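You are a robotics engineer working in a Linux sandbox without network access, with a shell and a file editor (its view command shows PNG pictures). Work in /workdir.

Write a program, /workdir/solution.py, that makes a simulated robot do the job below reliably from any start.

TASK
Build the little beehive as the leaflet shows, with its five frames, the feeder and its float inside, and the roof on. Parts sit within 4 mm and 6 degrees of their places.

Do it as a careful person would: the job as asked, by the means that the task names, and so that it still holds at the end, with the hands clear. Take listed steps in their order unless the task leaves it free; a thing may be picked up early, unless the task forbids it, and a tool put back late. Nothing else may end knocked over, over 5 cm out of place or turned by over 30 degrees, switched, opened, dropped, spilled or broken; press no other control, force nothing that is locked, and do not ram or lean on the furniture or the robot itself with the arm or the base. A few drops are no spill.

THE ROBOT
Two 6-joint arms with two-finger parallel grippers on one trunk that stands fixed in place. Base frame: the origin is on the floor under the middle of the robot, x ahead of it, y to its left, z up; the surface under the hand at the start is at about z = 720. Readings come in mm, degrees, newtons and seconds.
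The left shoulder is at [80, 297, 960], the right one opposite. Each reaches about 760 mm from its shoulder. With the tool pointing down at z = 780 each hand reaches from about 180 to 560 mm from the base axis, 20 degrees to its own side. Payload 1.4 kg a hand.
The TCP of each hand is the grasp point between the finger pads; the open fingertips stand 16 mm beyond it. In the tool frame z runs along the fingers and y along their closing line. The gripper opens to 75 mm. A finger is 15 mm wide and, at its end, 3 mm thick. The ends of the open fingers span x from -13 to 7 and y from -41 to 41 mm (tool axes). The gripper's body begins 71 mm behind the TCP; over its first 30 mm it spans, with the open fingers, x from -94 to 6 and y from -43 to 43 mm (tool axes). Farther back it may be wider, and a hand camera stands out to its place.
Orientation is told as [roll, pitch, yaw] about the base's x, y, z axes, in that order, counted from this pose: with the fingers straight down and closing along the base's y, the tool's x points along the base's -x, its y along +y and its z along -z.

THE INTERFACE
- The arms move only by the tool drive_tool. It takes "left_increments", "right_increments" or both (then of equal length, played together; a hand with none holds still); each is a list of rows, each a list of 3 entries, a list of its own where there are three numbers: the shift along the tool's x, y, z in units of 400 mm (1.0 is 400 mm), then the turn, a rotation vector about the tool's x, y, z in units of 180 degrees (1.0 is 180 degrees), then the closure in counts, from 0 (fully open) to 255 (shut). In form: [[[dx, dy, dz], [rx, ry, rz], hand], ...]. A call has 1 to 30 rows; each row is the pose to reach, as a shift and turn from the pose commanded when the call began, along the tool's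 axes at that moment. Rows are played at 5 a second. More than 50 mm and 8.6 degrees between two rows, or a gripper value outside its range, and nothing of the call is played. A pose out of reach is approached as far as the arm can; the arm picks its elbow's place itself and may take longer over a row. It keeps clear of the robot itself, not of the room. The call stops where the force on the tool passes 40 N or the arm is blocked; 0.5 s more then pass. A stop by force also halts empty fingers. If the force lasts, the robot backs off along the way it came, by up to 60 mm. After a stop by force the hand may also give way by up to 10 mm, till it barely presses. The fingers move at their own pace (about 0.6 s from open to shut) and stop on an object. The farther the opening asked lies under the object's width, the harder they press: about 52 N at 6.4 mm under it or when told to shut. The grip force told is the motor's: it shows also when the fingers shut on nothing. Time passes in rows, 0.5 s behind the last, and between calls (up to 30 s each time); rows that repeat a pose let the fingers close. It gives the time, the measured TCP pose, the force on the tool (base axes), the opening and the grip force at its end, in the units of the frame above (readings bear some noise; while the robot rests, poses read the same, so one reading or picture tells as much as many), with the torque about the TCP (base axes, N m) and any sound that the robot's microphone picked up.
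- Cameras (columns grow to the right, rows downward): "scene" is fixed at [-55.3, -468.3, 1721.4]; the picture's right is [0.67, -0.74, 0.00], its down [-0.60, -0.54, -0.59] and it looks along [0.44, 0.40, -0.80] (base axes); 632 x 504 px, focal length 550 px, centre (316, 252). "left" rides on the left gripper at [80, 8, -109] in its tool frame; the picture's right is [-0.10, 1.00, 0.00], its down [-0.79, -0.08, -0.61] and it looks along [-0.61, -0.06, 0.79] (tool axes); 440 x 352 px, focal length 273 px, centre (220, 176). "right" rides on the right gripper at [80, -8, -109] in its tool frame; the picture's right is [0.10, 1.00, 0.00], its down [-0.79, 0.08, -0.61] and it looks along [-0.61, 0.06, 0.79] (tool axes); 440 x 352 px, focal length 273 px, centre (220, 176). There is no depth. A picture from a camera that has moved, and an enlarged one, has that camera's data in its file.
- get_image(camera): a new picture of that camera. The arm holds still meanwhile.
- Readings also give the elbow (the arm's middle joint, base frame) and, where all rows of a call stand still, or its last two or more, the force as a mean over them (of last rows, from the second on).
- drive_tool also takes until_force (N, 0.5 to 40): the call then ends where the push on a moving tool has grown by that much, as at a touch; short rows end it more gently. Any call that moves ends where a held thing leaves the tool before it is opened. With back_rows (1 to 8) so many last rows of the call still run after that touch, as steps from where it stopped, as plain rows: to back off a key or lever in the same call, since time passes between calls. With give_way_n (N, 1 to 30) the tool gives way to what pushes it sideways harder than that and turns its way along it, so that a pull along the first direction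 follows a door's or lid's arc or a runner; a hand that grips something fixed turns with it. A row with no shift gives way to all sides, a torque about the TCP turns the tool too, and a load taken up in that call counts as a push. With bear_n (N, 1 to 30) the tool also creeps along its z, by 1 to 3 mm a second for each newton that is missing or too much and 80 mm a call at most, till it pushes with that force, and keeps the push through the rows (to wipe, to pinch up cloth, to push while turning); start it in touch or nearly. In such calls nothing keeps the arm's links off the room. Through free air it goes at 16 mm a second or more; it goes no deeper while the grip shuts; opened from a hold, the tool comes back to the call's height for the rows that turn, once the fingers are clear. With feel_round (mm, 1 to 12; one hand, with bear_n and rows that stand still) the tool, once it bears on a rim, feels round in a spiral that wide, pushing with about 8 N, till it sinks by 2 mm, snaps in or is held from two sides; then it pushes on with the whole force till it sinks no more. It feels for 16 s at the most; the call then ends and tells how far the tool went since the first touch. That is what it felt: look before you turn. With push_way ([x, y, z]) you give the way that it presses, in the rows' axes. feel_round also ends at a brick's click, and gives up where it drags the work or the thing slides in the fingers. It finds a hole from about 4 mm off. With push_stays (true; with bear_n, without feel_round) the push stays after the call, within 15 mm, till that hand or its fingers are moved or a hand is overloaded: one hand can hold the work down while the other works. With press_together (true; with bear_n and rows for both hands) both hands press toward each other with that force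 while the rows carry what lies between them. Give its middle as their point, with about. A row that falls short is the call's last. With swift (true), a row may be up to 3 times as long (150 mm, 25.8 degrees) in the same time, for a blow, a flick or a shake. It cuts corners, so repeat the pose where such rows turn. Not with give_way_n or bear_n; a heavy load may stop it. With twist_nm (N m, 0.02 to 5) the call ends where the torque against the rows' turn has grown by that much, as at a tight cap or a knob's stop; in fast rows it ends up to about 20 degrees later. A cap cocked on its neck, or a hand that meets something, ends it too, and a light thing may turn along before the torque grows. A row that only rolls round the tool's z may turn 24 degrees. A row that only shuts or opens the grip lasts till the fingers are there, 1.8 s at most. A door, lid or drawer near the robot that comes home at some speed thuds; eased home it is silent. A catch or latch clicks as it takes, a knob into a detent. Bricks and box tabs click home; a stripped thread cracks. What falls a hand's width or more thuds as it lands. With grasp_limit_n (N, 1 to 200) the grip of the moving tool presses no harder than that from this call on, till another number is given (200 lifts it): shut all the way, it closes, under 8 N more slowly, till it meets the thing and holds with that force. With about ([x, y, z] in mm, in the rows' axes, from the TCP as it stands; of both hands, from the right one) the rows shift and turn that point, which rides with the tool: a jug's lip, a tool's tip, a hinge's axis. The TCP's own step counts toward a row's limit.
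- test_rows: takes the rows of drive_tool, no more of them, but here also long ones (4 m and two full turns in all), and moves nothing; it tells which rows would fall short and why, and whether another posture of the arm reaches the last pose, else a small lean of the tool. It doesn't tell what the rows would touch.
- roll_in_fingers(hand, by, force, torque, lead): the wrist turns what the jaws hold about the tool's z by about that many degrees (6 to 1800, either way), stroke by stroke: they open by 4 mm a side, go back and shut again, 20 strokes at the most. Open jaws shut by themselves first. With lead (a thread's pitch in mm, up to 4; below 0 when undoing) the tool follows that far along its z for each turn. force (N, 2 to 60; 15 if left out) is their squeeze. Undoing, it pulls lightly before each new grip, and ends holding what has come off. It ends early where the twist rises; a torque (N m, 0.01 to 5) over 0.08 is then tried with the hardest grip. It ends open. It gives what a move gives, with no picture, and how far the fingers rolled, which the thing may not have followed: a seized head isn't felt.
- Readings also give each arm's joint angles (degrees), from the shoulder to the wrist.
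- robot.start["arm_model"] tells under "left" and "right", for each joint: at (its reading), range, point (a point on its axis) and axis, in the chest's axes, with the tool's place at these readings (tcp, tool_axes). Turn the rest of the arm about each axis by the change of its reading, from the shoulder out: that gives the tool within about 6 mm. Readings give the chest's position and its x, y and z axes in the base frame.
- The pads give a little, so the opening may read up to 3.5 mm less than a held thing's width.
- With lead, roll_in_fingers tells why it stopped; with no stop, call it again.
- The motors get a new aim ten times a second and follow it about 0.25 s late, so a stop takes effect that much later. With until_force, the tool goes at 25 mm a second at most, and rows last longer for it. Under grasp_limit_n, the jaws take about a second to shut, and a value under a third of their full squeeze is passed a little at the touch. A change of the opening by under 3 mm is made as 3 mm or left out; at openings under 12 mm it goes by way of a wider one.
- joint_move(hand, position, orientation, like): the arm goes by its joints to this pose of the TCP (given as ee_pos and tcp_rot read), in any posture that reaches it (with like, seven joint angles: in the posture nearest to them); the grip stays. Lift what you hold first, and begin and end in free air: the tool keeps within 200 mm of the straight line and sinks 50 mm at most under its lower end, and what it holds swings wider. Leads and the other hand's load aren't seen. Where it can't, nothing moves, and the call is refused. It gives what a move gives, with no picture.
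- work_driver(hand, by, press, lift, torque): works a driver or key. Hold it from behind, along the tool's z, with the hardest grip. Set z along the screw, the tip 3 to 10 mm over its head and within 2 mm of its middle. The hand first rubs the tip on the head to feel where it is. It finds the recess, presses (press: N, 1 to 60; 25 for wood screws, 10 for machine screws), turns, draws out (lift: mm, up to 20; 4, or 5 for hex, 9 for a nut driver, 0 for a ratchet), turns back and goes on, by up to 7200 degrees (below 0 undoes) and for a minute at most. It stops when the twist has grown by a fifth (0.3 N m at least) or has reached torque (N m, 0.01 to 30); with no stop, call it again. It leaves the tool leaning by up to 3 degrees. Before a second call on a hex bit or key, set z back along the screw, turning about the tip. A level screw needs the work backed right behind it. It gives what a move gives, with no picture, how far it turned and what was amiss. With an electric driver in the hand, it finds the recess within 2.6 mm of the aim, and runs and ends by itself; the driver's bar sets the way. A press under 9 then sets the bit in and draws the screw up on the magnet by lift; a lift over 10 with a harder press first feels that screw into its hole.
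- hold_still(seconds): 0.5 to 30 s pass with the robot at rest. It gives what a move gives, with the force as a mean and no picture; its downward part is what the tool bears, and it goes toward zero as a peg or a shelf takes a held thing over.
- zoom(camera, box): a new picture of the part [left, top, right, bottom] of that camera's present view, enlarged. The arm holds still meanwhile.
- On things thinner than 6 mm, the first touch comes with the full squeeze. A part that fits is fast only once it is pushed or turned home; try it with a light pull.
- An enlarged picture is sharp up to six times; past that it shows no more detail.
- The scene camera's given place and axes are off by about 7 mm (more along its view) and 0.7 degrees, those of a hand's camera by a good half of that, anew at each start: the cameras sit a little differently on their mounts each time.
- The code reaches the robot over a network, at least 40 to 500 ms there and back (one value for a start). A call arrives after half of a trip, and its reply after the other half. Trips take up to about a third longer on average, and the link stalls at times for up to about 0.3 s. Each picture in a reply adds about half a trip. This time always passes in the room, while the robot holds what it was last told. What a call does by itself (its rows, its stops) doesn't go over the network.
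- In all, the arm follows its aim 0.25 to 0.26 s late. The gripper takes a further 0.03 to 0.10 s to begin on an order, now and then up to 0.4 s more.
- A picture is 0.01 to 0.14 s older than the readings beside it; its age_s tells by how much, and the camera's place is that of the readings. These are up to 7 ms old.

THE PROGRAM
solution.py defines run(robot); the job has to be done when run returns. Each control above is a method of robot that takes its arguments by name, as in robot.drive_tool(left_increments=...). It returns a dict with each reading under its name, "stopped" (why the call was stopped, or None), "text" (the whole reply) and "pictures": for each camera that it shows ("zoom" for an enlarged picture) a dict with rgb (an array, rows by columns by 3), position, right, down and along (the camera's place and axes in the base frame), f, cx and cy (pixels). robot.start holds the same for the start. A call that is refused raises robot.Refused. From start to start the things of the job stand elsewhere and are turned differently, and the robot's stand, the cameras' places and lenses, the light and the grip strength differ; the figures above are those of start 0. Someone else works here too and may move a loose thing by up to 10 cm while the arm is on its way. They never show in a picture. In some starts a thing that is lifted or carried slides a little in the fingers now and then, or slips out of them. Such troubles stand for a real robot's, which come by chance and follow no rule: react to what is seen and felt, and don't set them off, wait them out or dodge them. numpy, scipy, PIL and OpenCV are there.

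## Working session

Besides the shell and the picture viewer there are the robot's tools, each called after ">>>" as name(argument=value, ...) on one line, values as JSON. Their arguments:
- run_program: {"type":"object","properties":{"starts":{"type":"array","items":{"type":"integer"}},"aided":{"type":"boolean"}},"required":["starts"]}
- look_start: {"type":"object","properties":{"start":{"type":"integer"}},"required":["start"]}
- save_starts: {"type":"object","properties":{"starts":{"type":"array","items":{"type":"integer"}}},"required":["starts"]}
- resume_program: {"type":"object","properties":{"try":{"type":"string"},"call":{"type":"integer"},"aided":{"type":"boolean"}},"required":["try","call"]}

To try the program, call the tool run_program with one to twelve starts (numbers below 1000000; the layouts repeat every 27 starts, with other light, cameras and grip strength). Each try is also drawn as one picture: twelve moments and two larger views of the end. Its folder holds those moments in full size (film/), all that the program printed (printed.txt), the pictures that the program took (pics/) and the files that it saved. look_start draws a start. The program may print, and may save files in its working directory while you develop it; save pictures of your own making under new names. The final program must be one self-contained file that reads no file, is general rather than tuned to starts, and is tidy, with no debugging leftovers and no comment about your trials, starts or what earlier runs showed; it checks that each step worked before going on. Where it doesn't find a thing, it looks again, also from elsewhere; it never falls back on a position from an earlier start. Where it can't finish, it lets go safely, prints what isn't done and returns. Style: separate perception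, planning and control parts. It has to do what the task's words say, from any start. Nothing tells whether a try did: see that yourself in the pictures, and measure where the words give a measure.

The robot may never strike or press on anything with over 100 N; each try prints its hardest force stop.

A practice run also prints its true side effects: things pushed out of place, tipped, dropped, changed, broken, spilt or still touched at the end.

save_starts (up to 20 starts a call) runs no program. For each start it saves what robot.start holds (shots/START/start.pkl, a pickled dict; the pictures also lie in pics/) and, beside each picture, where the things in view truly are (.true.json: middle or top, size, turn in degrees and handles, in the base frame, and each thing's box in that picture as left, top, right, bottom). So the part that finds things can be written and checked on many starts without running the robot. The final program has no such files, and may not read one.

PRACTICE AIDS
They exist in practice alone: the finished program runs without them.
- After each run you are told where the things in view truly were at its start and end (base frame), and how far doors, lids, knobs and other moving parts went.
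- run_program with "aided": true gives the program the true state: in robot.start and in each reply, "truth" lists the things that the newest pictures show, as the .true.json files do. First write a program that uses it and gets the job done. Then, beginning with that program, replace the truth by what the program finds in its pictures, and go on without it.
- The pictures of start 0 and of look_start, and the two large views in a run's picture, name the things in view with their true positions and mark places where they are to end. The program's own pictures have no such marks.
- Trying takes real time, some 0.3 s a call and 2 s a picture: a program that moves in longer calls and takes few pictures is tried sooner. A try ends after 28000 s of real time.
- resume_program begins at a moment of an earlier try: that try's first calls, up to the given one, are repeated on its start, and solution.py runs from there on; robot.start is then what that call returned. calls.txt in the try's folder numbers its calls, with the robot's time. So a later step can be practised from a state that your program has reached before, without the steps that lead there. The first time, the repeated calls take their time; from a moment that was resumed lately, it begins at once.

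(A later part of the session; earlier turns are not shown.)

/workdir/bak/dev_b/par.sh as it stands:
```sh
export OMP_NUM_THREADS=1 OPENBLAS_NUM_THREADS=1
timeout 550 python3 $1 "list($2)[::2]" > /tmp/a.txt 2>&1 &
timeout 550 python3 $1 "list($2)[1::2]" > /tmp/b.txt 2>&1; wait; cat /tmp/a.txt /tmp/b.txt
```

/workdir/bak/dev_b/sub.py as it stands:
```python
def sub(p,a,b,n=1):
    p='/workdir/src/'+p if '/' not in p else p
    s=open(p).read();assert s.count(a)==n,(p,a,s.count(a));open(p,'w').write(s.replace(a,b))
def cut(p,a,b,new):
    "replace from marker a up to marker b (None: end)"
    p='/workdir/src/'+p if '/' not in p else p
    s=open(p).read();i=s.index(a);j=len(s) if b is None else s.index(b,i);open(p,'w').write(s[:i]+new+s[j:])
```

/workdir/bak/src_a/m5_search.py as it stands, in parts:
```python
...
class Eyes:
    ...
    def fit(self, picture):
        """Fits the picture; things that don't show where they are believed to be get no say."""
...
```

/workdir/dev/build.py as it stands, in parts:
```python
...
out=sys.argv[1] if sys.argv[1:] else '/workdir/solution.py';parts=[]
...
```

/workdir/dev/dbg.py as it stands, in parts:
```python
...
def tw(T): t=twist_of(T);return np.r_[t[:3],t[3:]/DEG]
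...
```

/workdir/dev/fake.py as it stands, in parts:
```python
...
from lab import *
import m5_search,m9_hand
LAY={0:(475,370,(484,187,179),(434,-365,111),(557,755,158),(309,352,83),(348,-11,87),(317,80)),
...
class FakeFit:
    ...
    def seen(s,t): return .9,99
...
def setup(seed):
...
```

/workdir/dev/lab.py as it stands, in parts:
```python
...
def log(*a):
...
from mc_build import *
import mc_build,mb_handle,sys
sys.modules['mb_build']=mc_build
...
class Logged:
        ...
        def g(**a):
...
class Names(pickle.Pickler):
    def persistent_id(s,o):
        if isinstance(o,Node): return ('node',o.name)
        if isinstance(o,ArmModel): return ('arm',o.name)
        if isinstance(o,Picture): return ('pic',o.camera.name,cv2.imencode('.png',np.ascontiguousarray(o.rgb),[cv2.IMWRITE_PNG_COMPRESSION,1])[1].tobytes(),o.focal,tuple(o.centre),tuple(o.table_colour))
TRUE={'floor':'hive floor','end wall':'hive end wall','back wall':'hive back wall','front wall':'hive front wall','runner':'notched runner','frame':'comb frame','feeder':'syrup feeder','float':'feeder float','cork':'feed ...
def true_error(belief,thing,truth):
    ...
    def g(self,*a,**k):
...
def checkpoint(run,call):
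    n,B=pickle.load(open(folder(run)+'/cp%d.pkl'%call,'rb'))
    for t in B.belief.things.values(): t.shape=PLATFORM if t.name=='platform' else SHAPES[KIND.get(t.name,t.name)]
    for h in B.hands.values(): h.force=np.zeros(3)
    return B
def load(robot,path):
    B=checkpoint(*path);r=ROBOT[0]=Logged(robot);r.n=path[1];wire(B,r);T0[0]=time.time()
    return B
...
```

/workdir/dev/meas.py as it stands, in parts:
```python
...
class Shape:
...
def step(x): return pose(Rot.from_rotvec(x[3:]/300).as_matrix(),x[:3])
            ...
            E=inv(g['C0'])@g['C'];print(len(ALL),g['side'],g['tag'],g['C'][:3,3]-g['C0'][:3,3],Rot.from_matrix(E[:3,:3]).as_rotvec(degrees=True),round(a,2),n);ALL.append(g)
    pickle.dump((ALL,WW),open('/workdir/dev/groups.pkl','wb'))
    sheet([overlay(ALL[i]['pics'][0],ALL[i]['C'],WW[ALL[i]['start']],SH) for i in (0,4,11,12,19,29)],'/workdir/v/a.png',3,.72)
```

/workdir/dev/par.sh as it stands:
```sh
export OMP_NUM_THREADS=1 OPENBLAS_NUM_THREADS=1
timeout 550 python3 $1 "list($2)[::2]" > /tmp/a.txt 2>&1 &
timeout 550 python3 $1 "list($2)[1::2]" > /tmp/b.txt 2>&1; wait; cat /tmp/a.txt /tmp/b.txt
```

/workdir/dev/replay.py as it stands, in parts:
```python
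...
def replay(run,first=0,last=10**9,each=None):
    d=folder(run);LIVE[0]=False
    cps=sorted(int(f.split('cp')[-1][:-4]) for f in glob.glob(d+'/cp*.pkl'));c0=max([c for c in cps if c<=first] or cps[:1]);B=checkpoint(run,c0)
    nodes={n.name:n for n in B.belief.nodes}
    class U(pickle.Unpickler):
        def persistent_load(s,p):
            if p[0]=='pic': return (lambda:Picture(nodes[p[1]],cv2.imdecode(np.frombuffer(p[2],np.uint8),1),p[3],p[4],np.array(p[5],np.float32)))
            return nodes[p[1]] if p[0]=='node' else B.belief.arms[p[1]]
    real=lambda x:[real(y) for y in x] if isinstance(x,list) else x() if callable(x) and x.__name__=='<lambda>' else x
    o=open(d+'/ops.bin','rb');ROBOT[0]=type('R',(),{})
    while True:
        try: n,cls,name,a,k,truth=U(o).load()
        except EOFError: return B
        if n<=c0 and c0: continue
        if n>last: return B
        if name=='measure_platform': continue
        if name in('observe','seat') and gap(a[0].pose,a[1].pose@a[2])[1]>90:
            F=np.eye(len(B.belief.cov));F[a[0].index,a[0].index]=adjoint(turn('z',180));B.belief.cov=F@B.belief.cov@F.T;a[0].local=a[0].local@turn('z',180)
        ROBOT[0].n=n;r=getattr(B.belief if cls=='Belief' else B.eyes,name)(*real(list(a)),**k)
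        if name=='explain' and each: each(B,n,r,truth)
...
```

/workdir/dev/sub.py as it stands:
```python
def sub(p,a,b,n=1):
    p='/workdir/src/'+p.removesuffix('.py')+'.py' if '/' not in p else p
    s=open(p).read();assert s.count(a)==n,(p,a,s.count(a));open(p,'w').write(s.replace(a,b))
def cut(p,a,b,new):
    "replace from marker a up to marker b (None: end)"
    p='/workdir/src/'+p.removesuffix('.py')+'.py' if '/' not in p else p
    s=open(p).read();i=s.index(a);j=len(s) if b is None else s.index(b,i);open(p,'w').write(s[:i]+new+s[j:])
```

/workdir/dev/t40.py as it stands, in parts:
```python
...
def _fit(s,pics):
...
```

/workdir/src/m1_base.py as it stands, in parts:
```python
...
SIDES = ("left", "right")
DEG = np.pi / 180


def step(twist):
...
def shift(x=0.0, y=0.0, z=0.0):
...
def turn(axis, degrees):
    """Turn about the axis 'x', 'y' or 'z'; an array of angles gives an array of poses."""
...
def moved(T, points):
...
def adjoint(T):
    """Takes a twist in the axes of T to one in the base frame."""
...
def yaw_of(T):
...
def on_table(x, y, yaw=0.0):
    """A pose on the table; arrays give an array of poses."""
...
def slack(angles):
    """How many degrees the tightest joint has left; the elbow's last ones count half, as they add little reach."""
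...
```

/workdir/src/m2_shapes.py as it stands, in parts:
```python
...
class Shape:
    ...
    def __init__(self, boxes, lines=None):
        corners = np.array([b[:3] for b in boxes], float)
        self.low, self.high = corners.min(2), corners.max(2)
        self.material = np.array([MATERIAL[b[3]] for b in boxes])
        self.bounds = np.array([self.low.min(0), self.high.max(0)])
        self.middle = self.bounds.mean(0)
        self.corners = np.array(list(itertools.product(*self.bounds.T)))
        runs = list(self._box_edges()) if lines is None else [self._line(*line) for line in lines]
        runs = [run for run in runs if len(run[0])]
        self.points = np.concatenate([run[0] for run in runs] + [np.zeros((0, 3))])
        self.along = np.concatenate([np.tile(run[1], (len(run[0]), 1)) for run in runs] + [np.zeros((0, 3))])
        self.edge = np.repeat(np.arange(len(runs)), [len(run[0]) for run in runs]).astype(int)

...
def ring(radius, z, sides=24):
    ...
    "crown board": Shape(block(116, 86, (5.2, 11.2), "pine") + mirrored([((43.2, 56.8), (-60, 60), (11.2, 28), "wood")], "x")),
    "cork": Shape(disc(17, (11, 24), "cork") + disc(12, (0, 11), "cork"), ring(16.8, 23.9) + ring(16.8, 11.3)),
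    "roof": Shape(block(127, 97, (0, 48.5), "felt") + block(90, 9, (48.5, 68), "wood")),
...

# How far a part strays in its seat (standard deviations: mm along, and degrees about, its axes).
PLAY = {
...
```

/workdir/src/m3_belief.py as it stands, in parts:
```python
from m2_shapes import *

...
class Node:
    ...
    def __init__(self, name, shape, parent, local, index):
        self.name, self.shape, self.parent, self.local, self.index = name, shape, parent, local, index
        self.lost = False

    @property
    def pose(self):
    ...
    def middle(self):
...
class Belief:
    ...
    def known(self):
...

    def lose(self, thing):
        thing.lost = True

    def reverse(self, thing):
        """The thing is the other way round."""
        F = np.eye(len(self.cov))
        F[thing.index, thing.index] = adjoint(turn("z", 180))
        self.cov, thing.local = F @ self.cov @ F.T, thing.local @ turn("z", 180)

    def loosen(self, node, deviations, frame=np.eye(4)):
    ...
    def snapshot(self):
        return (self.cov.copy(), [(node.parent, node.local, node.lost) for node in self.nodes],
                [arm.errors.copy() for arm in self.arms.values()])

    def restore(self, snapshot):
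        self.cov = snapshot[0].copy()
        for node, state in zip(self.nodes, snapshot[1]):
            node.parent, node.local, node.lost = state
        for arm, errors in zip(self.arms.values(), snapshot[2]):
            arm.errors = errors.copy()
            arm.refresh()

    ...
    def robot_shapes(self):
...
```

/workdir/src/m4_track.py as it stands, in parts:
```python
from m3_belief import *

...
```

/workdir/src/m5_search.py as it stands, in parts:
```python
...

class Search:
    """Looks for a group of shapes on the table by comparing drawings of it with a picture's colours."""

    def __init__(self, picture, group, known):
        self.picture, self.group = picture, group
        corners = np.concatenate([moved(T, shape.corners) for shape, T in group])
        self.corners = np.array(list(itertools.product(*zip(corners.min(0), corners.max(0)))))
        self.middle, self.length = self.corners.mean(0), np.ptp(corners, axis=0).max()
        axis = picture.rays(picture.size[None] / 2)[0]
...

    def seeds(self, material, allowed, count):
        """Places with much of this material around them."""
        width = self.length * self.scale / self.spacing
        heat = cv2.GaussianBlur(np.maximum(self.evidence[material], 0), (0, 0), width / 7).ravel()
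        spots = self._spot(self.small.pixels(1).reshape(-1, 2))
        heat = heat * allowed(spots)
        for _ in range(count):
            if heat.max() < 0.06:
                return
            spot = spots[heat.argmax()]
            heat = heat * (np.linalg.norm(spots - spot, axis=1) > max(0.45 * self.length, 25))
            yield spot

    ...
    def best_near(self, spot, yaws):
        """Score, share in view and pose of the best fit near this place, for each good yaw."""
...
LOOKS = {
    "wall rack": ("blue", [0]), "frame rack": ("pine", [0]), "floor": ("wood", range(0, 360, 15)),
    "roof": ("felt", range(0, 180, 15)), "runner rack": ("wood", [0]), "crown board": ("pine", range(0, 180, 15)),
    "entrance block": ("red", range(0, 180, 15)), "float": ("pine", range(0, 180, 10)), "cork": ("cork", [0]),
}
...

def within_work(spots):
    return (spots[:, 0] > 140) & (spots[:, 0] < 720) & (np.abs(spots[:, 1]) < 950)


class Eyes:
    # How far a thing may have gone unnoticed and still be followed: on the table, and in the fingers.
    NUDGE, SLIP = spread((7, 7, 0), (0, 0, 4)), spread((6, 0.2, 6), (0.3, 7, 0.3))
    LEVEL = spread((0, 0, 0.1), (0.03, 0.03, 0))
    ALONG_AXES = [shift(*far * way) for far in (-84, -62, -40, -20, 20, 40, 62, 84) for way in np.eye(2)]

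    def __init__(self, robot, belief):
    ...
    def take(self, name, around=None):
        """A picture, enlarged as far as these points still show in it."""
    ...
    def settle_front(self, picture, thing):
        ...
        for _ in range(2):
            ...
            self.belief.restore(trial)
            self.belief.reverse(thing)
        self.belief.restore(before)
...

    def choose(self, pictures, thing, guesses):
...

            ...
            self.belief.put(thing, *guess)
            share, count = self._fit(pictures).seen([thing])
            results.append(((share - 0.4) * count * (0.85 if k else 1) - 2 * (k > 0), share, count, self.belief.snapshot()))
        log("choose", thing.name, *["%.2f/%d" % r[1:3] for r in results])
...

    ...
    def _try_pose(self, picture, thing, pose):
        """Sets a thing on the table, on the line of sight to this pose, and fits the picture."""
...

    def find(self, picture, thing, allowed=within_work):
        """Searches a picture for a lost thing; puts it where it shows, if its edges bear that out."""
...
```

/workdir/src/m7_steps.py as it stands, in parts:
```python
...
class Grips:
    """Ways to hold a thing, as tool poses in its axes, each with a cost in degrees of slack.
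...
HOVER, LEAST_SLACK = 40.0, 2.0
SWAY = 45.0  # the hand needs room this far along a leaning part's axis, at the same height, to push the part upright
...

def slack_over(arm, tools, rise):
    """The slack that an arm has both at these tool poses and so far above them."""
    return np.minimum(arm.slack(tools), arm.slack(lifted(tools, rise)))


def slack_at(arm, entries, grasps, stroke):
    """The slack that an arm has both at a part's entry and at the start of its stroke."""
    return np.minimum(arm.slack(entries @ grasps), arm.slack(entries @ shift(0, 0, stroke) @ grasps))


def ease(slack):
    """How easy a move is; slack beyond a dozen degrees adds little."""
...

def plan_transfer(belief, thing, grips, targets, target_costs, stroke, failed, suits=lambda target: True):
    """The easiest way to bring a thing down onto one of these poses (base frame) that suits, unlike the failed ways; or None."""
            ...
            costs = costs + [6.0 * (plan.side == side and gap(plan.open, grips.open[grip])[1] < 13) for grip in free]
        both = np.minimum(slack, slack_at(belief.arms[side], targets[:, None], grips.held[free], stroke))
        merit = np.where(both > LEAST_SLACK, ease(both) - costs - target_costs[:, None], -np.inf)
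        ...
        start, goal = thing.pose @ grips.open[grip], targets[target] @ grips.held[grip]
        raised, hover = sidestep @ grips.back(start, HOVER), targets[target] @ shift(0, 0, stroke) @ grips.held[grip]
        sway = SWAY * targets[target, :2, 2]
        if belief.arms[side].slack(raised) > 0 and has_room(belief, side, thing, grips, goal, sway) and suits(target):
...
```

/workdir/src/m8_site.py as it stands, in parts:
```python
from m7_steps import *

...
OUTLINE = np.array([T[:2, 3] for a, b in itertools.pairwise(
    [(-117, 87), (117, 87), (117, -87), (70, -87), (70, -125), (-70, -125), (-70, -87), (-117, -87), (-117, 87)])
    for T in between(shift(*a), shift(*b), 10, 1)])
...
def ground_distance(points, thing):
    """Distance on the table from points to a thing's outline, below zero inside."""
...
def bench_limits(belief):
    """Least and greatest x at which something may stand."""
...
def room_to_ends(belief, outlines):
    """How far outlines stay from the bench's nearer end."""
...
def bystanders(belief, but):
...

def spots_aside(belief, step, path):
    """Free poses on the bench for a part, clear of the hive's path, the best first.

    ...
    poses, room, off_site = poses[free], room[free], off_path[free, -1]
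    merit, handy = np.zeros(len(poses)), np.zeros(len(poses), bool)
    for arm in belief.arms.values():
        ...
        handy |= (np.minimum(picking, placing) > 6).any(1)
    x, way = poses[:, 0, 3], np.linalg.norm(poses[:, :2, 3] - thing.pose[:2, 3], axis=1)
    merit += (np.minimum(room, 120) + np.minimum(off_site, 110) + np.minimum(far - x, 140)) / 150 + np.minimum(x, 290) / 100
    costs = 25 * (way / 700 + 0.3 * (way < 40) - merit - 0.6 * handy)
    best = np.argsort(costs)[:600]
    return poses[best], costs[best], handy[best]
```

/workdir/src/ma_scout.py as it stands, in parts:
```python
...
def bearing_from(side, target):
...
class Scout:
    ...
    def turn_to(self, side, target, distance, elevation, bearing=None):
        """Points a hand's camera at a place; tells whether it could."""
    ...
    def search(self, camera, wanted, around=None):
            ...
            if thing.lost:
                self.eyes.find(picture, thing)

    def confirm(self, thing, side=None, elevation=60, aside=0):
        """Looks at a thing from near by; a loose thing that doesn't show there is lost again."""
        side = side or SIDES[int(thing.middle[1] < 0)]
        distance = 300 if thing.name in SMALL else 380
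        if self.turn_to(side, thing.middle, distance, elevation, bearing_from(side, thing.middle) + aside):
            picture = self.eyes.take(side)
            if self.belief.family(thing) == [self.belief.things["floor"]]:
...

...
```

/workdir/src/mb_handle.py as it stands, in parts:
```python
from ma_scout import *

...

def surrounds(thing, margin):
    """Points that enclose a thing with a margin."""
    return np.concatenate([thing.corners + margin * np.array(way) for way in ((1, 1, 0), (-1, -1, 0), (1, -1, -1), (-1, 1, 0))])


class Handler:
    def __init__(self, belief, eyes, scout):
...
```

View /workdir/v/a.png

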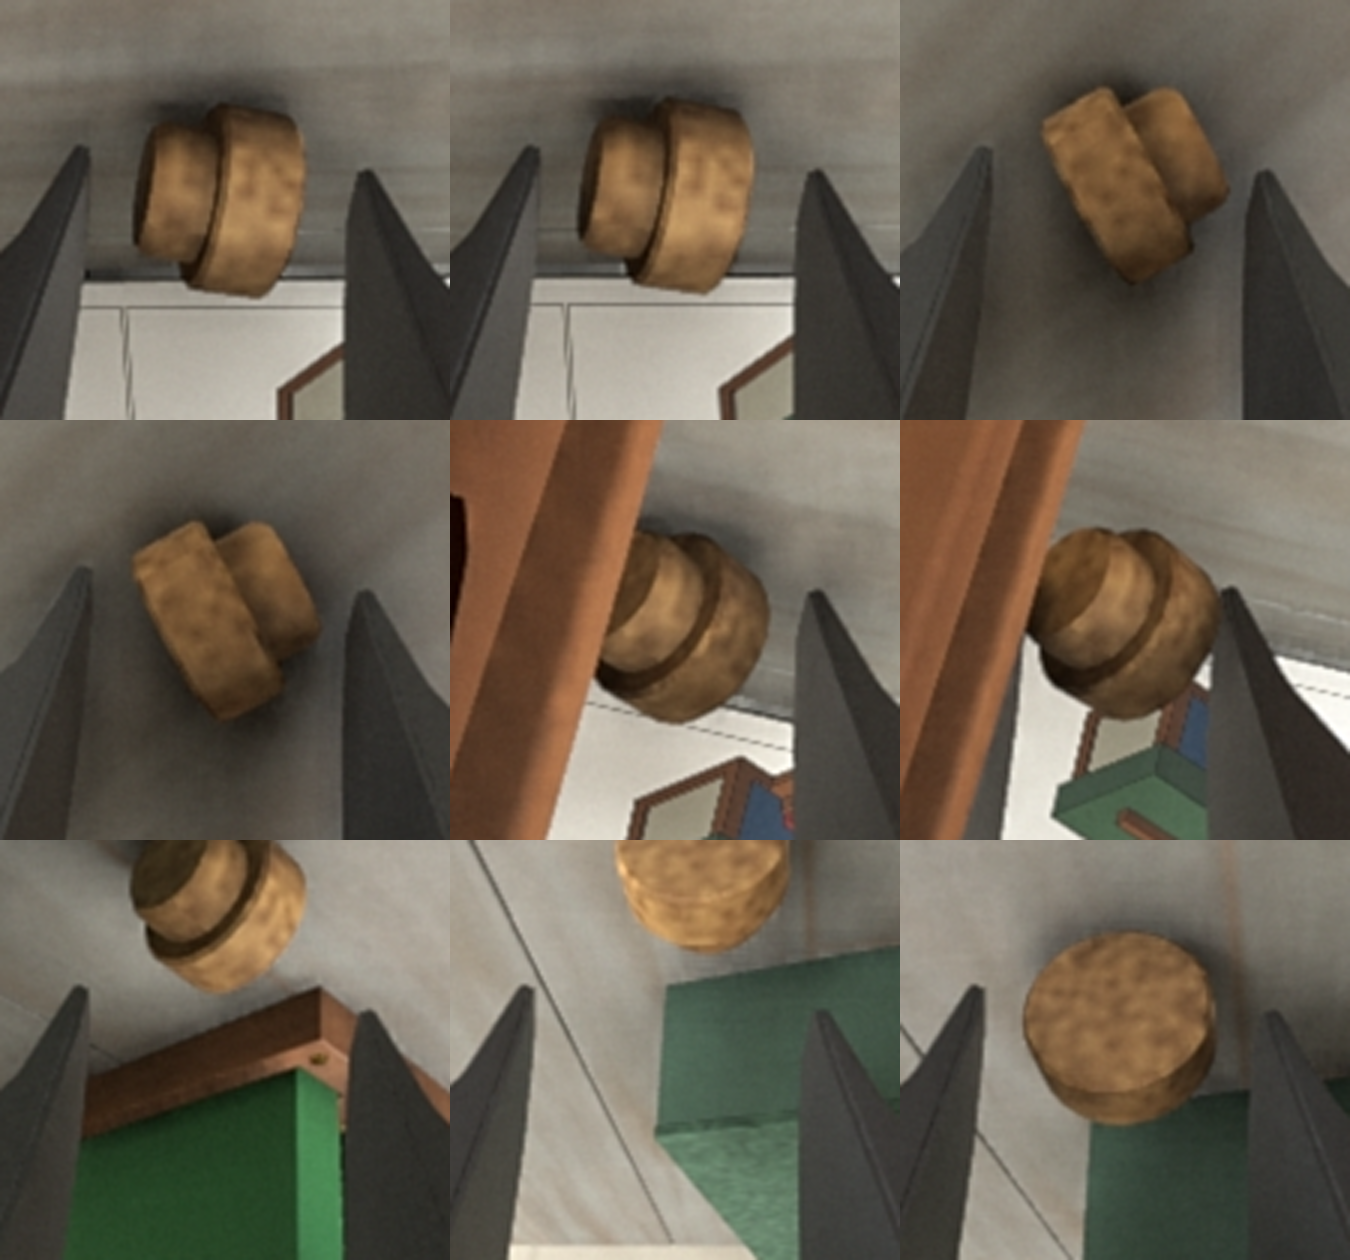

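```bash
cd /workdir/src; cat > /tmp/e2.py <<'E'
import sys;sys.path.insert(0,'/workdir/dev')
from sub import *
# shapes
sub('m2_shapes','''        corners = np.array([b[:3] for b in boxes], float)
''','''        self.lines, corners = lines, np.array([b[:3] for b in boxes], float)
''')
sub('m2_shapes','''ring(16.8, 23.9) + ring(16.8, 11.3)),''','''ring(16.8, 23.9) + ring(16.8, 11.3) + ring(11.5, 0.4)),''')
sub('m2_shapes','''# How far a part strays in its seat''','''

def toppled(shape, yaw=0):
    """The shape once it is turned by this yaw and tipped over, top toward +x, and its former axes in its new ones."""
    corners = moved(turn("y", 90) @ turn("z", yaw), shape.corners)
    T = shift(*-corners.mean(0)[:2], -corners[:, 2].min()) @ turn("y", 90) @ turn("z", yaw)
    materials = np.array(list(MATERIALS))[shape.material]
    boxes = [(*zip(a, b), material) for a, b, material in zip(moved(T, shape.low), moved(T, shape.high), materials)]
    return Shape(boxes, None if shape.lines is None else moved(T, shape.lines)), T


def add_rests():
    """The other ways in which a small part may lie after a fall; for each, the shape that a quarter turn leads to, and its pose."""
    for name, before, yaw in (("cork on its side", "cork", 0), ("cork upside down", "cork on its side", 0),
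                              ("entrance block on end", "entrance block", 0), ("entrance block upside down", "entrance block on end", 0),
                              ("entrance block on its side", "entrance block on end", 90)):
        SHAPES[name], T = toppled(SHAPES[before], yaw)
        yield SHAPES[name], (SHAPES[before], T)


TOPPLED = dict(add_rests())

# How far a part strays in its seat''')
sub('m2_shapes','''}



def toppled''','''}


def toppled''')
# belief
sub('m3_belief','''        self.lost = False

''','''        self.lost = self.fallen = False

''')
sub('m3_belief','''    def lose(self, thing):
        thing.lost = True

    def reverse(self, thing):
        """The thing is the other way round."""
        F = np.eye(len(self.cov))
        F[thing.index, thing.index] = adjoint(turn("z", 180))
        self.cov, thing.local = F @ self.cov @ F.T, thing.local @ turn("z", 180)
''','''    def lose(self, thing, fallen=False):
        """The thing's place is no longer known, nor, if it has fallen, which way up it lies."""
        thing.lost, thing.fallen = True, thing.fallen or fallen

    def reframe(self, thing, shape, T):
        """From now on the thing is counted as this shape, which stands so in its present axes."""
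        F = np.eye(len(self.cov))
        F[thing.index, thing.index] = adjoint(inv(T))
        self.cov, thing.shape, thing.local = F @ self.cov @ F.T, shape, thing.local @ T
''')
sub('m3_belief','''[(node.parent, node.local, node.lost) for''','''[(node.shape, node.parent, node.local, node.lost) for''')
sub('m3_belief','''            node.parent, node.local, node.lost = state''','''            node.shape, node.parent, node.local, node.lost = state''')
# search
sub('m5_search','self.belief.reverse(thing)','self.belief.reframe(thing, thing.shape, turn("z", 180))',2)
sub('m5_search','''            share, count = self._fit(pictures).seen([thing])
            results.append''','''            fit = self._fit(pictures)
            share, count = fit.seen([thing])
            singles = [fit.seen([thing], single) for single in range(len(pictures))]
            share = min([share] + [part + 0.25 for part, samples in singles if samples >= 30])  # no picture may flatly deny it
            results.append''')
cut('m5_search','    def find(self, picture, thing',None,'''    def _guesses(self, picture, thing, shape):
        """The best few poses, with their scores, at which a picture shows the colours of a thing that has this shape."""
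        material, yaws = LOOKS[thing.name]
        group = [(shape if member is thing else member.shape, inv(thing.pose) @ member.pose) for member in self.belief.family(thing)]
        search = Search(picture, group, [(other.shape, other.pose) for other in self.belief.known()] + self.belief.robot_shapes())
        guesses = [guess for spot in search.seeds(MATERIAL[material], 4)
                   for guess in search.best_near(spot, range(0, 360, 15) if shape in TOPPLED else yaws)]
        guesses = [(score, shape, pose) for score, share, pose in guesses if share > 0.6 and score > 0.25 * share and within_work(pose[:3, 3])]
        return sorted(guesses, key=lambda guess: -guess[0])[:4]

    def find(self, picture, thing):
        """Searches a picture for a lost thing; puts it where it shows, if its edges bear that out."""
        family = self.belief.family(thing)
        shapes = [shape for name, shape in SHAPES.items() if name.startswith(thing.name)] if thing.fallen else [thing.shape]
        guesses = [guess for shape in shapes for guess in self._guesses(picture, thing, shape)]
        if len(family) > 1 and thing.name not in RACKS:
            guesses.append((0.3, thing.shape, thing.pose))  # the hive may only have been hidden
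        before = best = self.belief.snapshot()
        best_rating = 0
        for score, shape, pose in guesses:
            self.belief.restore(before)
            thing.shape = shape
            support, count = self._try_pose(picture, thing, pose).seen(family)
            log("rest", thing.name, shape.bounds[1].round(), "%.2f %.2f/%d" % (score, support, count), tw(thing.local)) if thing.fallen else None
            if support > 0.55 and count >= 8 and support + score > best_rating:
                best, best_rating = self.belief.snapshot(), support + score
        self.belief.restore(best)
        return not thing.lost
''')
sub('m5_search','def seeds(self, material, allowed, count):','def seeds(self, material, count):')
sub('m5_search','heat = heat * allowed(spots)','heat = heat * within_work(spots)')
W='''def within_work(spots):
    return (spots[:, 0] > 140) & (spots[:, 0] < 720) & (np.abs(spots[:, 1]) < 950)


'''
sub('m5_search',W,'')
sub('m5_search','class Search:',W.replace('[:, ','[..., ')+'class Search:')
S='''def surrounds(thing, margin):
    """Points that enclose a thing with a margin."""
    return np.concatenate([thing.corners + margin * np.array(way) for way in ((1, 1, 0), (-1, -1, 0), (1, -1, -1), (-1, 1, 0))])


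'''
sub('mb_handle',S,'');sub('m5_search','class Eyes:',S+'class Eyes:')
# scout
sub('ma_scout','''        if self.turn_to(side, thing.middle, distance, elevation, bearing_from(side, thing.middle) + aside):
            picture''','''        if self.turn_to(side, thing.middle, distance, elevation - 15 * thing.fallen, bearing_from(side, thing.middle) + aside):
            picture''')
sub('ma_scout','''                self.eyes.find(picture, thing)

    def locate''','''                self.eyes.find(picture, thing)
            if thing.fallen and not thing.lost:  # only an enlarged picture tells which way up it lies
                picture = self.eyes.take(side, surrounds(thing, 25))
                self.belief.lose(thing)
                thing.fallen = not self.eyes.find(picture, thing)

    def locate''')
E
python3 /tmp/e2.py; grep -n "reverse\|allowed" *.py ../dev/lab.py ../dev/fake.py ../dev/replay.py | cut -c1-160; cat ../dev/build.py; cat ../dev/fake.py
```

```text
../dev/lab.py:69:for n in 'put lose loosen loosen_alike attach observe arm_moved reverse'.split(): recorded(Belief,n)
"build.py [out]: joins the modules into one self-contained file"
import glob,re,sys,ast
out=sys.argv[1] if sys.argv[1:] else '/workdir/solution.py';parts=[]
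for f in sorted(glob.glob('/workdir/src/m*.py')):
    L=[l for l in open(f).read().split('\n') if not re.match(r'from m\w+ import \*|\s+log\(',l)]
    parts.append('\n'.join(L).strip('\n'))
s='\n\n\n'.join(parts)+'\n';open(out,'w').write(s);tree=ast.parse(s)
defs={n.name for n in ast.walk(tree) if isinstance(n,(ast.FunctionDef,ast.ClassDef))}|{t.id for n in tree.body if isinstance(n,ast.Assign) for a in n.targets for t in ast.walk(a) if isinstance(t,ast.Name)}
print(s.count('\n'),'lines; unused:',[d for d in defs if len(re.findall(r'\b%s\b'%d,s))<2 and not d.startswith('__') and d!='run'],'; long:',sum(len(l)>150 for l in s.split('\n')), '; log/tw:',re.findall(r'[^.\w](?:log|tw)\(',s))
"fake.py 'seeds': whole job on a kinematic robot with perfect sight; seeds <14 are real layouts, others mixed at random"
from lab import *
import m5_search,m9_hand
LAY={0:(475,370,(484,187,179),(434,-365,111),(557,755,158),(309,352,83),(348,-11,87),(317,80)),
1:(525,220,(493,47,-81),(501,-523,0),(494,624,47),(337,242,118),(354,-188,128),(379,-272)),
2:(475,370,(422,183,97),(467,-373,83),(513,765,152),(291,600,76),(291,-266,68),(279,21)),
3:(425,320,(405,141,170),(469,-437,159),(574,742,25),(230,274,112),(276,-260,18),(224,-64)),
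4:(425,320,(440,144,-95),(507,-397,149),(474,719,162),(240,375,27),(282,-68,34),(243,-163)),
5:(375,170,(312,15,-86),(446,-585,10),(442,559,63),(193,360,149),(247,-288,90),(489,-77)),
7:(475,170,(466,-29,178),(459,-542,93),(500,566,128),(296,374,107),(285,4,83),(375,-320)),
8:(375,220,(419,46,-100),(261,-518,100),(373,632,35),(186,230,114),(215,-296,151),(189,-32)),
10:(525,220,(539,45,-83),(533,-466,173),(456,598,8),(321,324,87),(335,-220,65),(343,103)),
11:(475,270,(470,98,-95),(393,-457,67),(458,654,38),(276,157,50),(378,-124,101),(311,-133)),
12:(425,320,(377,170,-18),(428,-424,152),(415,719,64),(255,539,88),(319,-147,-1),(294,-18)),
13:(375,320,(372,140,-88),(400,-424,116),(331,718,96),(205,145,99),(262,-97,132),(232,-186))}
def lay_out(b,seed):
    rng=np.random.default_rng(seed);K=list(LAY)
    X,Y=LAY[seed][:2] if seed in LAY else (rng.choice([375,375,425,475,525]),rng.choice([170,220,270,320,370]))
    put=lambda n,*p:b.put(b.things[n],None,on_table(*p),spread(.1,.1))
    put('runner rack',X,Y);put('wall rack',X,Y+83.1);put('frame rack',X+30,Y-342.3)
    for j,n in enumerate(LOOSE):
        for _ in range(999):
            if seed in LAY: put(n,*LAY[seed][2+j]);break
            L=LAY[rng.choice(K)];p=L[2+j];b.things[n].lost=True;O=bystanders(b,None);s=(6,6) if n=='floor' else (10,40)
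            put(n,p[0]-L[0]+X+rng.normal()*s[0],p[1]-L[1]+Y+rng.normal()*s[1],p[2]+rng.normal()*3+180*rng.integers(2) if n=='floor' else rng.uniform(0,180))
            P=moved(b.things[n].pose,SKIN[b.things[n].shape])[:,:2]
            if min(ground_distance(P,o).min() for o in O)>(3 if n=='floor' else 20) and b.things[n].middle[0]>max(182,X-206) and P[:,0].min()>X-245 and (n=='floor' or min(np.linalg.norm(b.things[n].middle[:2]-SHOULDER[k][:2]) for k in SIDES)<685): break
    return X,Y
class FakeFit:
    pictures=[None]
    def denies(s,t): return False
    def shows(s,t): return True
    def seen(s,t): return .9,99
class Fake:
    class Refused(Exception): pass
    def __init__(s,start): s.start=start;s.n=0;s.cmd={k:tool_reading(start,k) for k in SIDES};s.open={k:75. for k in SIDES};s.truth=[];s.hits={}
    def drive_tool(s,**a):
        s.n+=1;side='left' if 'left_increments' in a else 'right';rows=a[side+'_increments'];c0=last=s.cmd[side];b=s.B.belief;arm=b.arms[side];h=s.B.hands[side];old=arm.reading
        assert 1<=len(rows)<=30
        for r in rows:
            T=c0@step(np.r_[np.array(r[0])*400,np.array(r[1])*np.pi]);d,an=gap(last,T);assert d<50 and an<8.6,(d,an);last=T
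            if d>1:
                arm.reading=T;arm.refresh();sp=h.space();sl=slack(joint_angles(side,T))
                if sl<-.5: s.hit('limit',sl)
                if clearance(moved(T,sp.bare_hand),TRUNK,5)<0: s.hit('body',clearance(moved(T,sp.bare_hand),TRUNK,5))
                if clearance(sp.points(arm.pose),sp.other_arm,50)<47: s.hit('ARM',clearance(sp.points(arm.pose),sp.other_arm,50)-47)
                if h.load is not None and h.load.corners[:,2].min()<TABLE+3 and room_to_ends(b,h.load.corners)<5: s.hit('END',room_to_ends(b,h.load.corners))
                if not(h.closure==255 and h.load is None):
                    v=sp.room(arm.pose,1) if h.load is None else min(clearance(sp.points(arm.pose),sp.fixed[1:],1)+(0 if d>15 else 30),clearance(sp.points(arm.pose),sp.other_arm,1))
                    if v<-2.5: s.hit(blame(b,sp,arm.pose),v)
        s.cmd[side]=arm.reading=last;arm.refresh();want=75*(1-rows[-1][2]/255)
        if h.load is not None and want<1: want=s.open[side]
        elif want<1:
            K=b.known();w=s.open[side]/2;sh=[(t.shape,t.pose) for t in K];P=[[moved(arm.pose,(x,g*w,z)) for x in(-5,0,5) for z in(2,8,12,15)] for g in(-1,1)]
            want=max(0,2*w-sum(min(cast(sh,p,-g*arm.pose[None,:3,1])[0][0] for p in Q) for g,Q in zip((-1,1),P))-.8)
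            if want>2 and s.plan_w: want=s.plan_w-.8
        arm.reading=old;arm.refresh();s.open[side]=want
        R=(last@inv(DOWN))[:3,:3];rpy=np.array([np.arctan2(R[2,1],R[2,2]),-np.arcsin(R[2,0]),np.arctan2(R[1,0],R[0,0])])/DEG
        return {side+'_ee_pos':last[:3,3],side+'_tcp_rot':rpy,side+'_grip_width':want,side+'_force':[0,0,0],'stopped':None,'text':''}
    def hit(s,k,v):
        if k=='backdrop/load' and s.step in('roof','crown board') and v>-25: return
        if s.step.startswith('runner') and 'wall/hand' in k and v>-3.6: return
        key=(k,s.step,*[f.name for f in traceback.extract_stack() if 'src' in f.filename][-5:-2]);s.hits[key]=min(s.hits.get(key,0),round(float(v)))
def choose(s,p,t,g): s.belief.put(t,*g[0]);return True,True
Eyes.take=lambda *a,**k:None;Eyes.explain=lambda *a,**k:FakeFit();Eyes.choose=choose
_grasp=Handler.grasp
def grasp(s,hand,thing,tool,grips): hand.robot.plan_w=grips.width;_grasp(s,hand,thing,tool,grips);hand.robot.plan_w=0
Handler.grasp=grasp
def setup(seed):
    LIVE[0]=False;st=list(LAY)[seed%len(LAY)] if seed not in LAY else seed
    r=ROBOT[0]=Fake(pickle.load(open(f'/workdir/shots/{st}/start.pkl','rb')));B=r.B=Builder(r);r.plan_w=0;r.step=''
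    fs=sorted(glob.glob('/workdir/runs/02[34]_start%d/cp*.pkl'%st),key=lambda f:int(f.split('cp')[-1][:-4]));old=pickle.load(open(fs[1],'rb'))[1].belief
    for k in SIDES:
        a=B.belief.arms[k];a.errors=old.arms[k].errors;a.base.local=old.arms[k].base.local;r.cmd[k]=a.reading=B.hands[k].command=a.command_for(PARKED[k]);a.refresh()
    return B,r,lay_out(B.belief,seed)
def job(seed,verbose=False):
    B,r,XY=setup(seed);out=[];t0=time.time();b=B.belief
    def lg(*a):
        if verbose and a[0] not in('reach','align','pushed','down','in hand','placed'): log(*a)
        if a[0] in('PRINT','aside') or a[0]=='site' and a[1]>1: out.append('%s[%s]'%(r.step[:7],' '.join(str(x.round().astype(int)) if isinstance(x,np.ndarray) else str(x) for x in a[a[0]=='PRINT':] if x is not None and not isinstance(x,list))))
    builtins.log=lg;mc_build.print=mb_handle.print=lambda *a:lg('PRINT',*a);ok='ok'
    for s in STEPS:
        r.step=s.name
        try: B.do(s)
        except Trouble as e: wire(B,None);pickle.dump(B,open(f'/tmp/fail{seed}.pkl','wb'));ok='FAIL %s %s'%(s.name,np.r_[b.things[s.name].pose[:2,3],yaw_of(b.things[s.name].pose)].round());break
    out=[o for k,o in enumerate(out) if o not in out[:k]]
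    print(seed,ok,'%d,%d'%XY,'%.0fs'%(time.time()-t0),r.n,*(out if ok!='ok' or verbose or r.hits or 'all' in sys.argv else [o for o in out if 'site' not in o and 'aside ' not in o]),r.hits or '',flush=True)
    return B
if __name__=='__main__':
    for seed in eval(sys.argv[1]): job(seed,'v' in sys.argv)
```

```bash
cd /workdir/src; cat > /tmp/e3.py <<'E'
import sys;sys.path.insert(0,'/workdir/dev')
from sub import *
sub('/workdir/dev/lab.py','arm_moved reverse','arm_moved reframe')
sub('/workdir/dev/replay.py',"        if name=='measure_platform': continue\n","        if name=='measure_platform': continue\n        if name=='reverse': name,a='reframe',(a[0],a[0].shape,turn('z',180))\n")
sub('/workdir/dev/lab.py',"""    for t in B.belief.things.values(): t.shape=PLATFORM if t.name=='platform' else SHAPES[KIND.get(t.name,t.name)]
""","""    for t in B.belief.things.values():
        t.fallen=getattr(t,'fallen',False);same=[s for s in TOPPLED if t.name in SMALL and len(s.low)==len(t.shape.low) and np.allclose(s.low,t.shape.low)]
        t.shape=PLATFORM if t.name=='platform' else same[0] if same else SHAPES[KIND.get(t.name,t.name)]
    for t in B.belief.nodes: t.fallen=getattr(t,'fallen',False)
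""")
sub('/workdir/dev/lab.py',"""        if isinstance(o,ArmModel): return ('arm',o.name)
""","""        if isinstance(o,ArmModel): return ('arm',o.name)
        if isinstance(o,Shape): return ('shape',next(k for k in SHAPES if SHAPES[k] is o))
""")
sub('/workdir/dev/replay.py',"            return nodes[p[1]] if","            return SHAPES[p[1]] if p[0]=='shape' else nodes[p[1]] if")
sub('m7_steps','''

def slack_over(''','''
# Grips of a toppled part, near the edge that stays on top. To turn it, the hand leans one way at first and the other way in the end.
TURNING_GRIPS = {SHAPES[name]: Grips(width, width + 16, [shift(x, 0, z)], yaws=yaws, leans=range(-56, 57, 4), slant=True, shallow=True)
                 for name, width, x, z, yaws in (("cork on its side", 34, 3.5, 11, (0, 180)), ("cork upside down", 24, 0, 15, range(0, 360, 30)),
                                                 ("entrance block on end", 12, 2, 58, (0, 180)),
                                                 ("entrance block upside down", 12, 22, 13, (0, 180)),
                                                 ("entrance block on its side", 30, 24, 3.5, (0, 180)))}


def slack_over(''')
sub('m7_steps','''def slack_at(arm, entries, grasps, stroke):
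    """The slack that an arm has both at a part's entry and at the start of its stroke."""
    return np.minimum(arm.slack(entries @ grasps), arm.slack(entries @ shift(0, 0, stroke) @ grasps))
''','''def slack_at(arm, entries, grasps, stroke, up=UP):
    """The slack that an arm has both at a part's entry and at the start of its stroke, which runs along this axis of the part."""
    return np.minimum(arm.slack(entries @ grasps), arm.slack(entries @ shift(*stroke * up) @ grasps))
''')
sub('m7_steps','failed, suits=lambda target: True):','failed, suits=lambda target: True, up=UP):')
sub('m7_steps','grips.held[free], stroke))','grips.held[free], stroke, up))')
sub('m7_steps','''targets[target] @ shift(0, 0, stroke) @ grips.held[grip]
        sway = SWAY * targets[target, :2, 2]''','''targets[target] @ shift(*stroke * up) @ grips.held[grip]
        sway = SWAY * targets[target, :2, :3] @ up''')
sub('m1_base','''DEG = np.pi / 180
''','''DEG = np.pi / 180
UP = np.array([0.0, 0.0, 1.0])
''')
cut('m8_site','def spots_aside(','    merit, handy =','''def free_spots(belief, thing, path, yaws):
    """Poses on the bench for a part, clear of the hive's path, and for each the merit of its room and its nearness."""
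    near, far = bench_limits(belief)
    x, y, yaw = (g.ravel() for g in np.meshgrid(np.arange(near + 40, far, 25), np.arange(-800, 801, 25), yaws))
    poses = on_table(x, y, yaw + yaw_of(thing.pose))
    outline = SKIN[thing.shape][::7, :2] @ poses[:, :2, :2].transpose(0, 2, 1) + poses[:, None, :2, 3]
    others = [other for other in bystanders(belief, thing) if other.name != "floor"]
    room = np.min([ground_distance(outline, other).min(1) for other in others] + [room_to_ends(belief, outline)], axis=0)
    off_path = np.linalg.norm(poses[:, None, :2, 3] - path[:, :2, 3], axis=2) - np.linalg.norm(OUTLINE, axis=1).max() - thing.shape.bounds[1, 0]
    free = (room > 20) & (off_path.min(1) > 15) & (outline[..., 0].min(1) > near + 20) & (outline[..., 0].max(1) < far + 60)
    way = np.linalg.norm(poses[:, :2, 3] - thing.pose[:2, 3], axis=1)
    merit = (np.minimum(room, 120) + np.minimum(off_path[:, -1], 110) + np.minimum(far - x, 140)) / 150 + np.minimum(x, 290) / 100
    return poses[free], (merit - way / 700 - 0.3 * (way < 40))[free]


def spots_aside(belief, step, path):
    """Free poses on the bench for a step's part, the best first, their costs, and whether one arm reaches both spot and place."""
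    grips, (poses, roomy) = step.grips, free_spots(belief, belief.things[step.name], path, np.arange(0, 180, 45))
''')
cut('m8_site','    x, way = poses[:, 0, 3], np','    best = np.argsort','''    costs = -25 * (roomy + merit + 0.6 * handy)
''')
open('/workdir/src/m8_site.py','a').write('''

def plan_turn(belief, thing, failed):
    """A transfer that gives a toppled part a quarter turn toward upright, or else lays it where that can be done; or None.

    With it come the shape that the part then has, that shape's pose in the part's present axes, and its pose on the bench.
    """
    (shape, T), grips, lying = TOPPLED[thing.shape], TURNING_GRIPS[thing.shape], thing.local
    spots, merits = free_spots(belief, thing, belief.things["floor"].pose[None], np.arange(0, 360, 30))
    turned = [slack_at(arm, (spots @ inv(T))[:, None], grips.held[::3], HOVER, T[:3, 2]).max(1) for arm in belief.arms.values()]
    best = np.argsort(-merits - ease(np.max(turned, axis=0)) / 12)[:1500]

    def turn_from(local):
        thing.local = local
        plan = plan_transfer(belief, thing, grips, spots[best] @ inv(T), -8 * merits[best], HOVER, failed, up=T[:3, 2])
        thing.local = lying
        return plan

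    plan = turn_from(lying)
    if plan is not None:
        return plan, shape, T, spots[best[plan.target]]
    steep = grips.held[np.abs(grips.held[:, 0, 2] + 0.7) < 0.05]
    handy = np.max([slack_over(arm, spots[:, None] @ steep, HOVER).max(1) for arm in belief.arms.values()], axis=0)
    suits = functools.cache(lambda k: handy[k] > 6 and turn_from(spots[k]) is not None)
    plan = plan_transfer(belief, thing, grips, spots, -8 * merits - ease(handy), HOVER, failed, suits)
    return plan and (plan, thing.shape, np.eye(4), spots[plan.target])
''')
E
python3 /tmp/e3.py; cd ../dev; cat > t42.py <<'E'
"t42.py seeds: plans for standing toppled parts up from random places"
from fake import *
builtins.log=lambda *a:None
for seed in eval(sys.argv[1]):
    B,r,XY=setup(seed);b=B.belief;rng=np.random.default_rng(seed);out=[]
    for name in [n for n in SHAPES if SHAPES[n] in TOPPLED]:
        t=b.things['cork' if 'cork' in name else 'entrance block'];old=t.shape,t.local;t.shape=SHAPES[name]
        for _ in range(99):
            t.local=on_table(*(old[1][:2,3]+rng.normal(size=2)*40),rng.uniform(0,360))
            if min(ground_distance(t.corners[:,:2],o).min() for o in bystanders(b,t))>3 and t.middle[0]>max(182,XY[0]-230): break
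        t0=time.time();p=plan_turn(b,t,[])
        lean=lambda T:np.degrees(np.arccos(-T[2,2]))
        out.append('%s: %s %.0fs'%(name[-8:],'NONE at %s'%np.r_[t.local[:2,3],yaw_of(t.local)].round() if p is None else ('lay' if p[1] is t.shape else 'turn')+' %.0f>%.0f'%(lean(p[0].way[0]),lean(p[0].way[-1])),time.time()-t0))
        t.shape,t.local=old
    print(seed,'; '.join(out),flush=True)
E
bash par.sh t42.py "range(20,32)"
```

```text
20 its side: lay 24>24 2s; ide down: lay 4>4 4s; k on end: turn 52>38 0s; ide down: turn 32>58 0s; its side: lay 8>8 2s
22 its side: lay 0>0 2s; ide down: lay 0>0 6s; k on end: lay 8>8 1s; ide down: NONE at [256. 360.  18.] 0s; its side: lay 8>8 1s
24 its side: NONE at [212.  39. -65.] 0s; ide down: lay 12>12 5s; k on end: lay 16>16 2s; ide down: NONE at [210. 258.  30.] 0s; its side: NONE at [221. 270. -62.] 0s
26 its side: lay 32>32 2s; ide down: lay 0>0 5s; k on end: lay 20>20 1s; ide down: turn 28>62 0s; its side: lay 12>12 1s
28 its side: NONE at [544.  89. -84.] 0s; ide down: NONE at [572.  95. 119.] 1s; k on end: lay 0>0 2s; ide down: lay 24>24 1s; its side: lay 4>4 6s
30 its side: NONE at [ 302. -121.   33.] 0s; ide down: lay 0>0 8s; k on end: lay 12>12 3s; ide down: turn 32>58 0s; its side: turn 20>70 0s
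21 its side: lay 8>8 6s; ide down: lay 12>12 15s; k on end: lay 8>8 2s; ide down: NONE at [229. 456.  67.] 0s; its side: NONE at [199. 336.   0.] 0s
23 its side: lay 16>16 11s; ide down: lay 12>12 4s; k on end: lay 12>12 4s; ide down: lay 8>8 1s; its side: turn 20>70 0s
25 its side: lay 32>32 2s; ide down: lay 12>12 4s; k on end: lay 4>4 1s; ide down: NONE at [301. 251. -76.] 0s; its side: NONE at [234. 182. 135.] 0s
27 its side: NONE at [202. 101. 106.] 0s; ide down: NONE at [ 217.    6. -127.] 2s; k on end: lay 4>4 1s; ide down: lay 12>12 1s; its side: NONE at [208. 278.  -2.] 0s
29 its side: lay 8>8 1s; ide down: lay 12>12 5s; k on end: lay 40>40 2s; ide down: lay 24>24 1s; its side: lay 36>36 1s
31 its side: NONE at [ 521.  159. -118.] 0s; ide down: lay 36>36 4s; k on end: lay 28>28 4s; ide down: turn 20>70 0s; its side: turn 24>66 0s
```

```bash
cd /workdir/src; cat > /tmp/e4.py <<'E'
import sys;sys.path.insert(0,'/workdir/dev')
from sub import *
cut('m7_steps','# Grips of a toppled part','def slack_over','''
def turning_grips(width, x, z, roll, yaws=(0, 180), turns=(0, -25, 25)):
    """Grips near the edge of a toppled part that stays on top; the hand leans one way to take it, the other way to set it down."""
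    return Grips(width, width + 22, [shift(x, 0, z)], yaws=yaws, leans=range(-55, 56, 5), rolls=(0, -roll, roll), turns=turns,
                 slant=True, shallow=True)


TURNING_GRIPS = {
    SHAPES["cork on its side"]: turning_grips(34, 3.5, 11, 12),
    SHAPES["cork upside down"]: turning_grips(24, 0, 15, 8, range(0, 360, 30), [0]),
    SHAPES["entrance block on end"]: turning_grips(12, 2, 58, 12),
    SHAPES["entrance block upside down"]: turning_grips(12, 22, 13, 20),
    SHAPES["entrance block on its side"]: turning_grips(30, 24, 4.5, 6),
}


''')
cut('m8_site','    turned = [slack_at','    def turn_from','''    halfway = np.unique(grips.held[np.abs(grips.held[:, 0, 2] + 0.7) < 0.05], axis=0)
    taking, setting = (np.max([slack_at(arm, poses[:, None], halfway, HOVER, up).max(1) for arm in belief.arms.values()], axis=0)
                       for poses, up in ((spots, UP), (spots @ inv(T), T[:3, 2])))
    best = np.argsort(-merits - ease(setting) / 12)[:1200]

''')
cut('m8_site','    steep = grips.held','    return plan and','''    handy = np.argsort(-merits - ease(taking) / 8)[:600]
    suits = functools.cache(lambda k: turn_from(spots[handy[k]]) is not None)
    plan = plan_transfer(belief, thing, grips, spots[handy], -8 * merits[handy] - ease(taking[handy]), HOVER, failed, suits)
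''')
sub('m8_site','np.eye(4), spots[plan.target])','np.eye(4), spots[handy[plan.target]])')
E
python3 /tmp/e4.py; cd ../dev; bash par.sh t42.py "range(20,32)"
```

```text
20 its side: lay 25>25 3s; ide down: lay 5>5 5s; k on end: turn 50>40 1s; ide down: turn 35>55 1s; its side: lay 5>5 2s
22 its side: turn 50>40 1s; ide down: lay 0>0 14s; k on end: lay 5>5 2s; ide down: lay 5>5 2s; its side: lay 10>10 2s
24 its side: NONE at [212.  39. -65.] 2s; ide down: lay 10>10 15s; k on end: lay 0>0 4s; ide down: NONE at [210. 258.  30.] 1s; its side: NONE at [221. 270. -62.] 1s
26 its side: turn 50>40 1s; ide down: lay 0>0 10s; k on end: lay 20>20 3s; ide down: turn 30>60 1s; its side: lay 10>10 2s
28 its side: NONE at [544.  89. -84.] 1s; ide down: NONE at [572.  95. 119.] 1s; k on end: lay 0>0 4s; ide down: lay 25>25 3s; its side: lay 5>5 2s
30 its side: NONE at [ 302. -121.   33.] 47s; ide down: lay 0>0 12s; k on end: lay 15>15 5s; ide down: turn 30>60 1s; its side: turn 20>70 0s
21 its side: turn 50>40 1s; ide down: lay 5>5 22s; k on end: lay 0>0 2s; ide down: NONE at [229. 456.  67.] 1s; its side: NONE at [199. 336.   0.] 1s
23 its side: turn 51>40 1s; ide down: lay 15>15 7s; k on end: turn 35>55 1s; ide down: turn 48>45 1s; its side: turn 20>70 1s
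25 its side: lay 30>30 4s; ide down: lay 10>10 5s; k on end: lay 5>5 3s; ide down: NONE at [301. 251. -76.] 1s; its side: NONE at [234. 182. 135.] 1s
27 its side: NONE at [202. 101. 106.] 1s; ide down: NONE at [ 217.    6. -127.] 3s; k on end: lay 5>5 2s; ide down: lay 15>15 3s; its side: lay 15>15 1s
29 its side: lay 10>10 4s; ide down: lay 10>10 6s; k on end: lay 40>40 4s; ide down: lay 5>5 3s; its side: lay 35>35 3s
31 its side: lay 28>25 3s; ide down: lay 30>30 9s; k on end: lay 5>5 5s; ide down: turn 20>70 1s; its side: turn 20>70 1s
```

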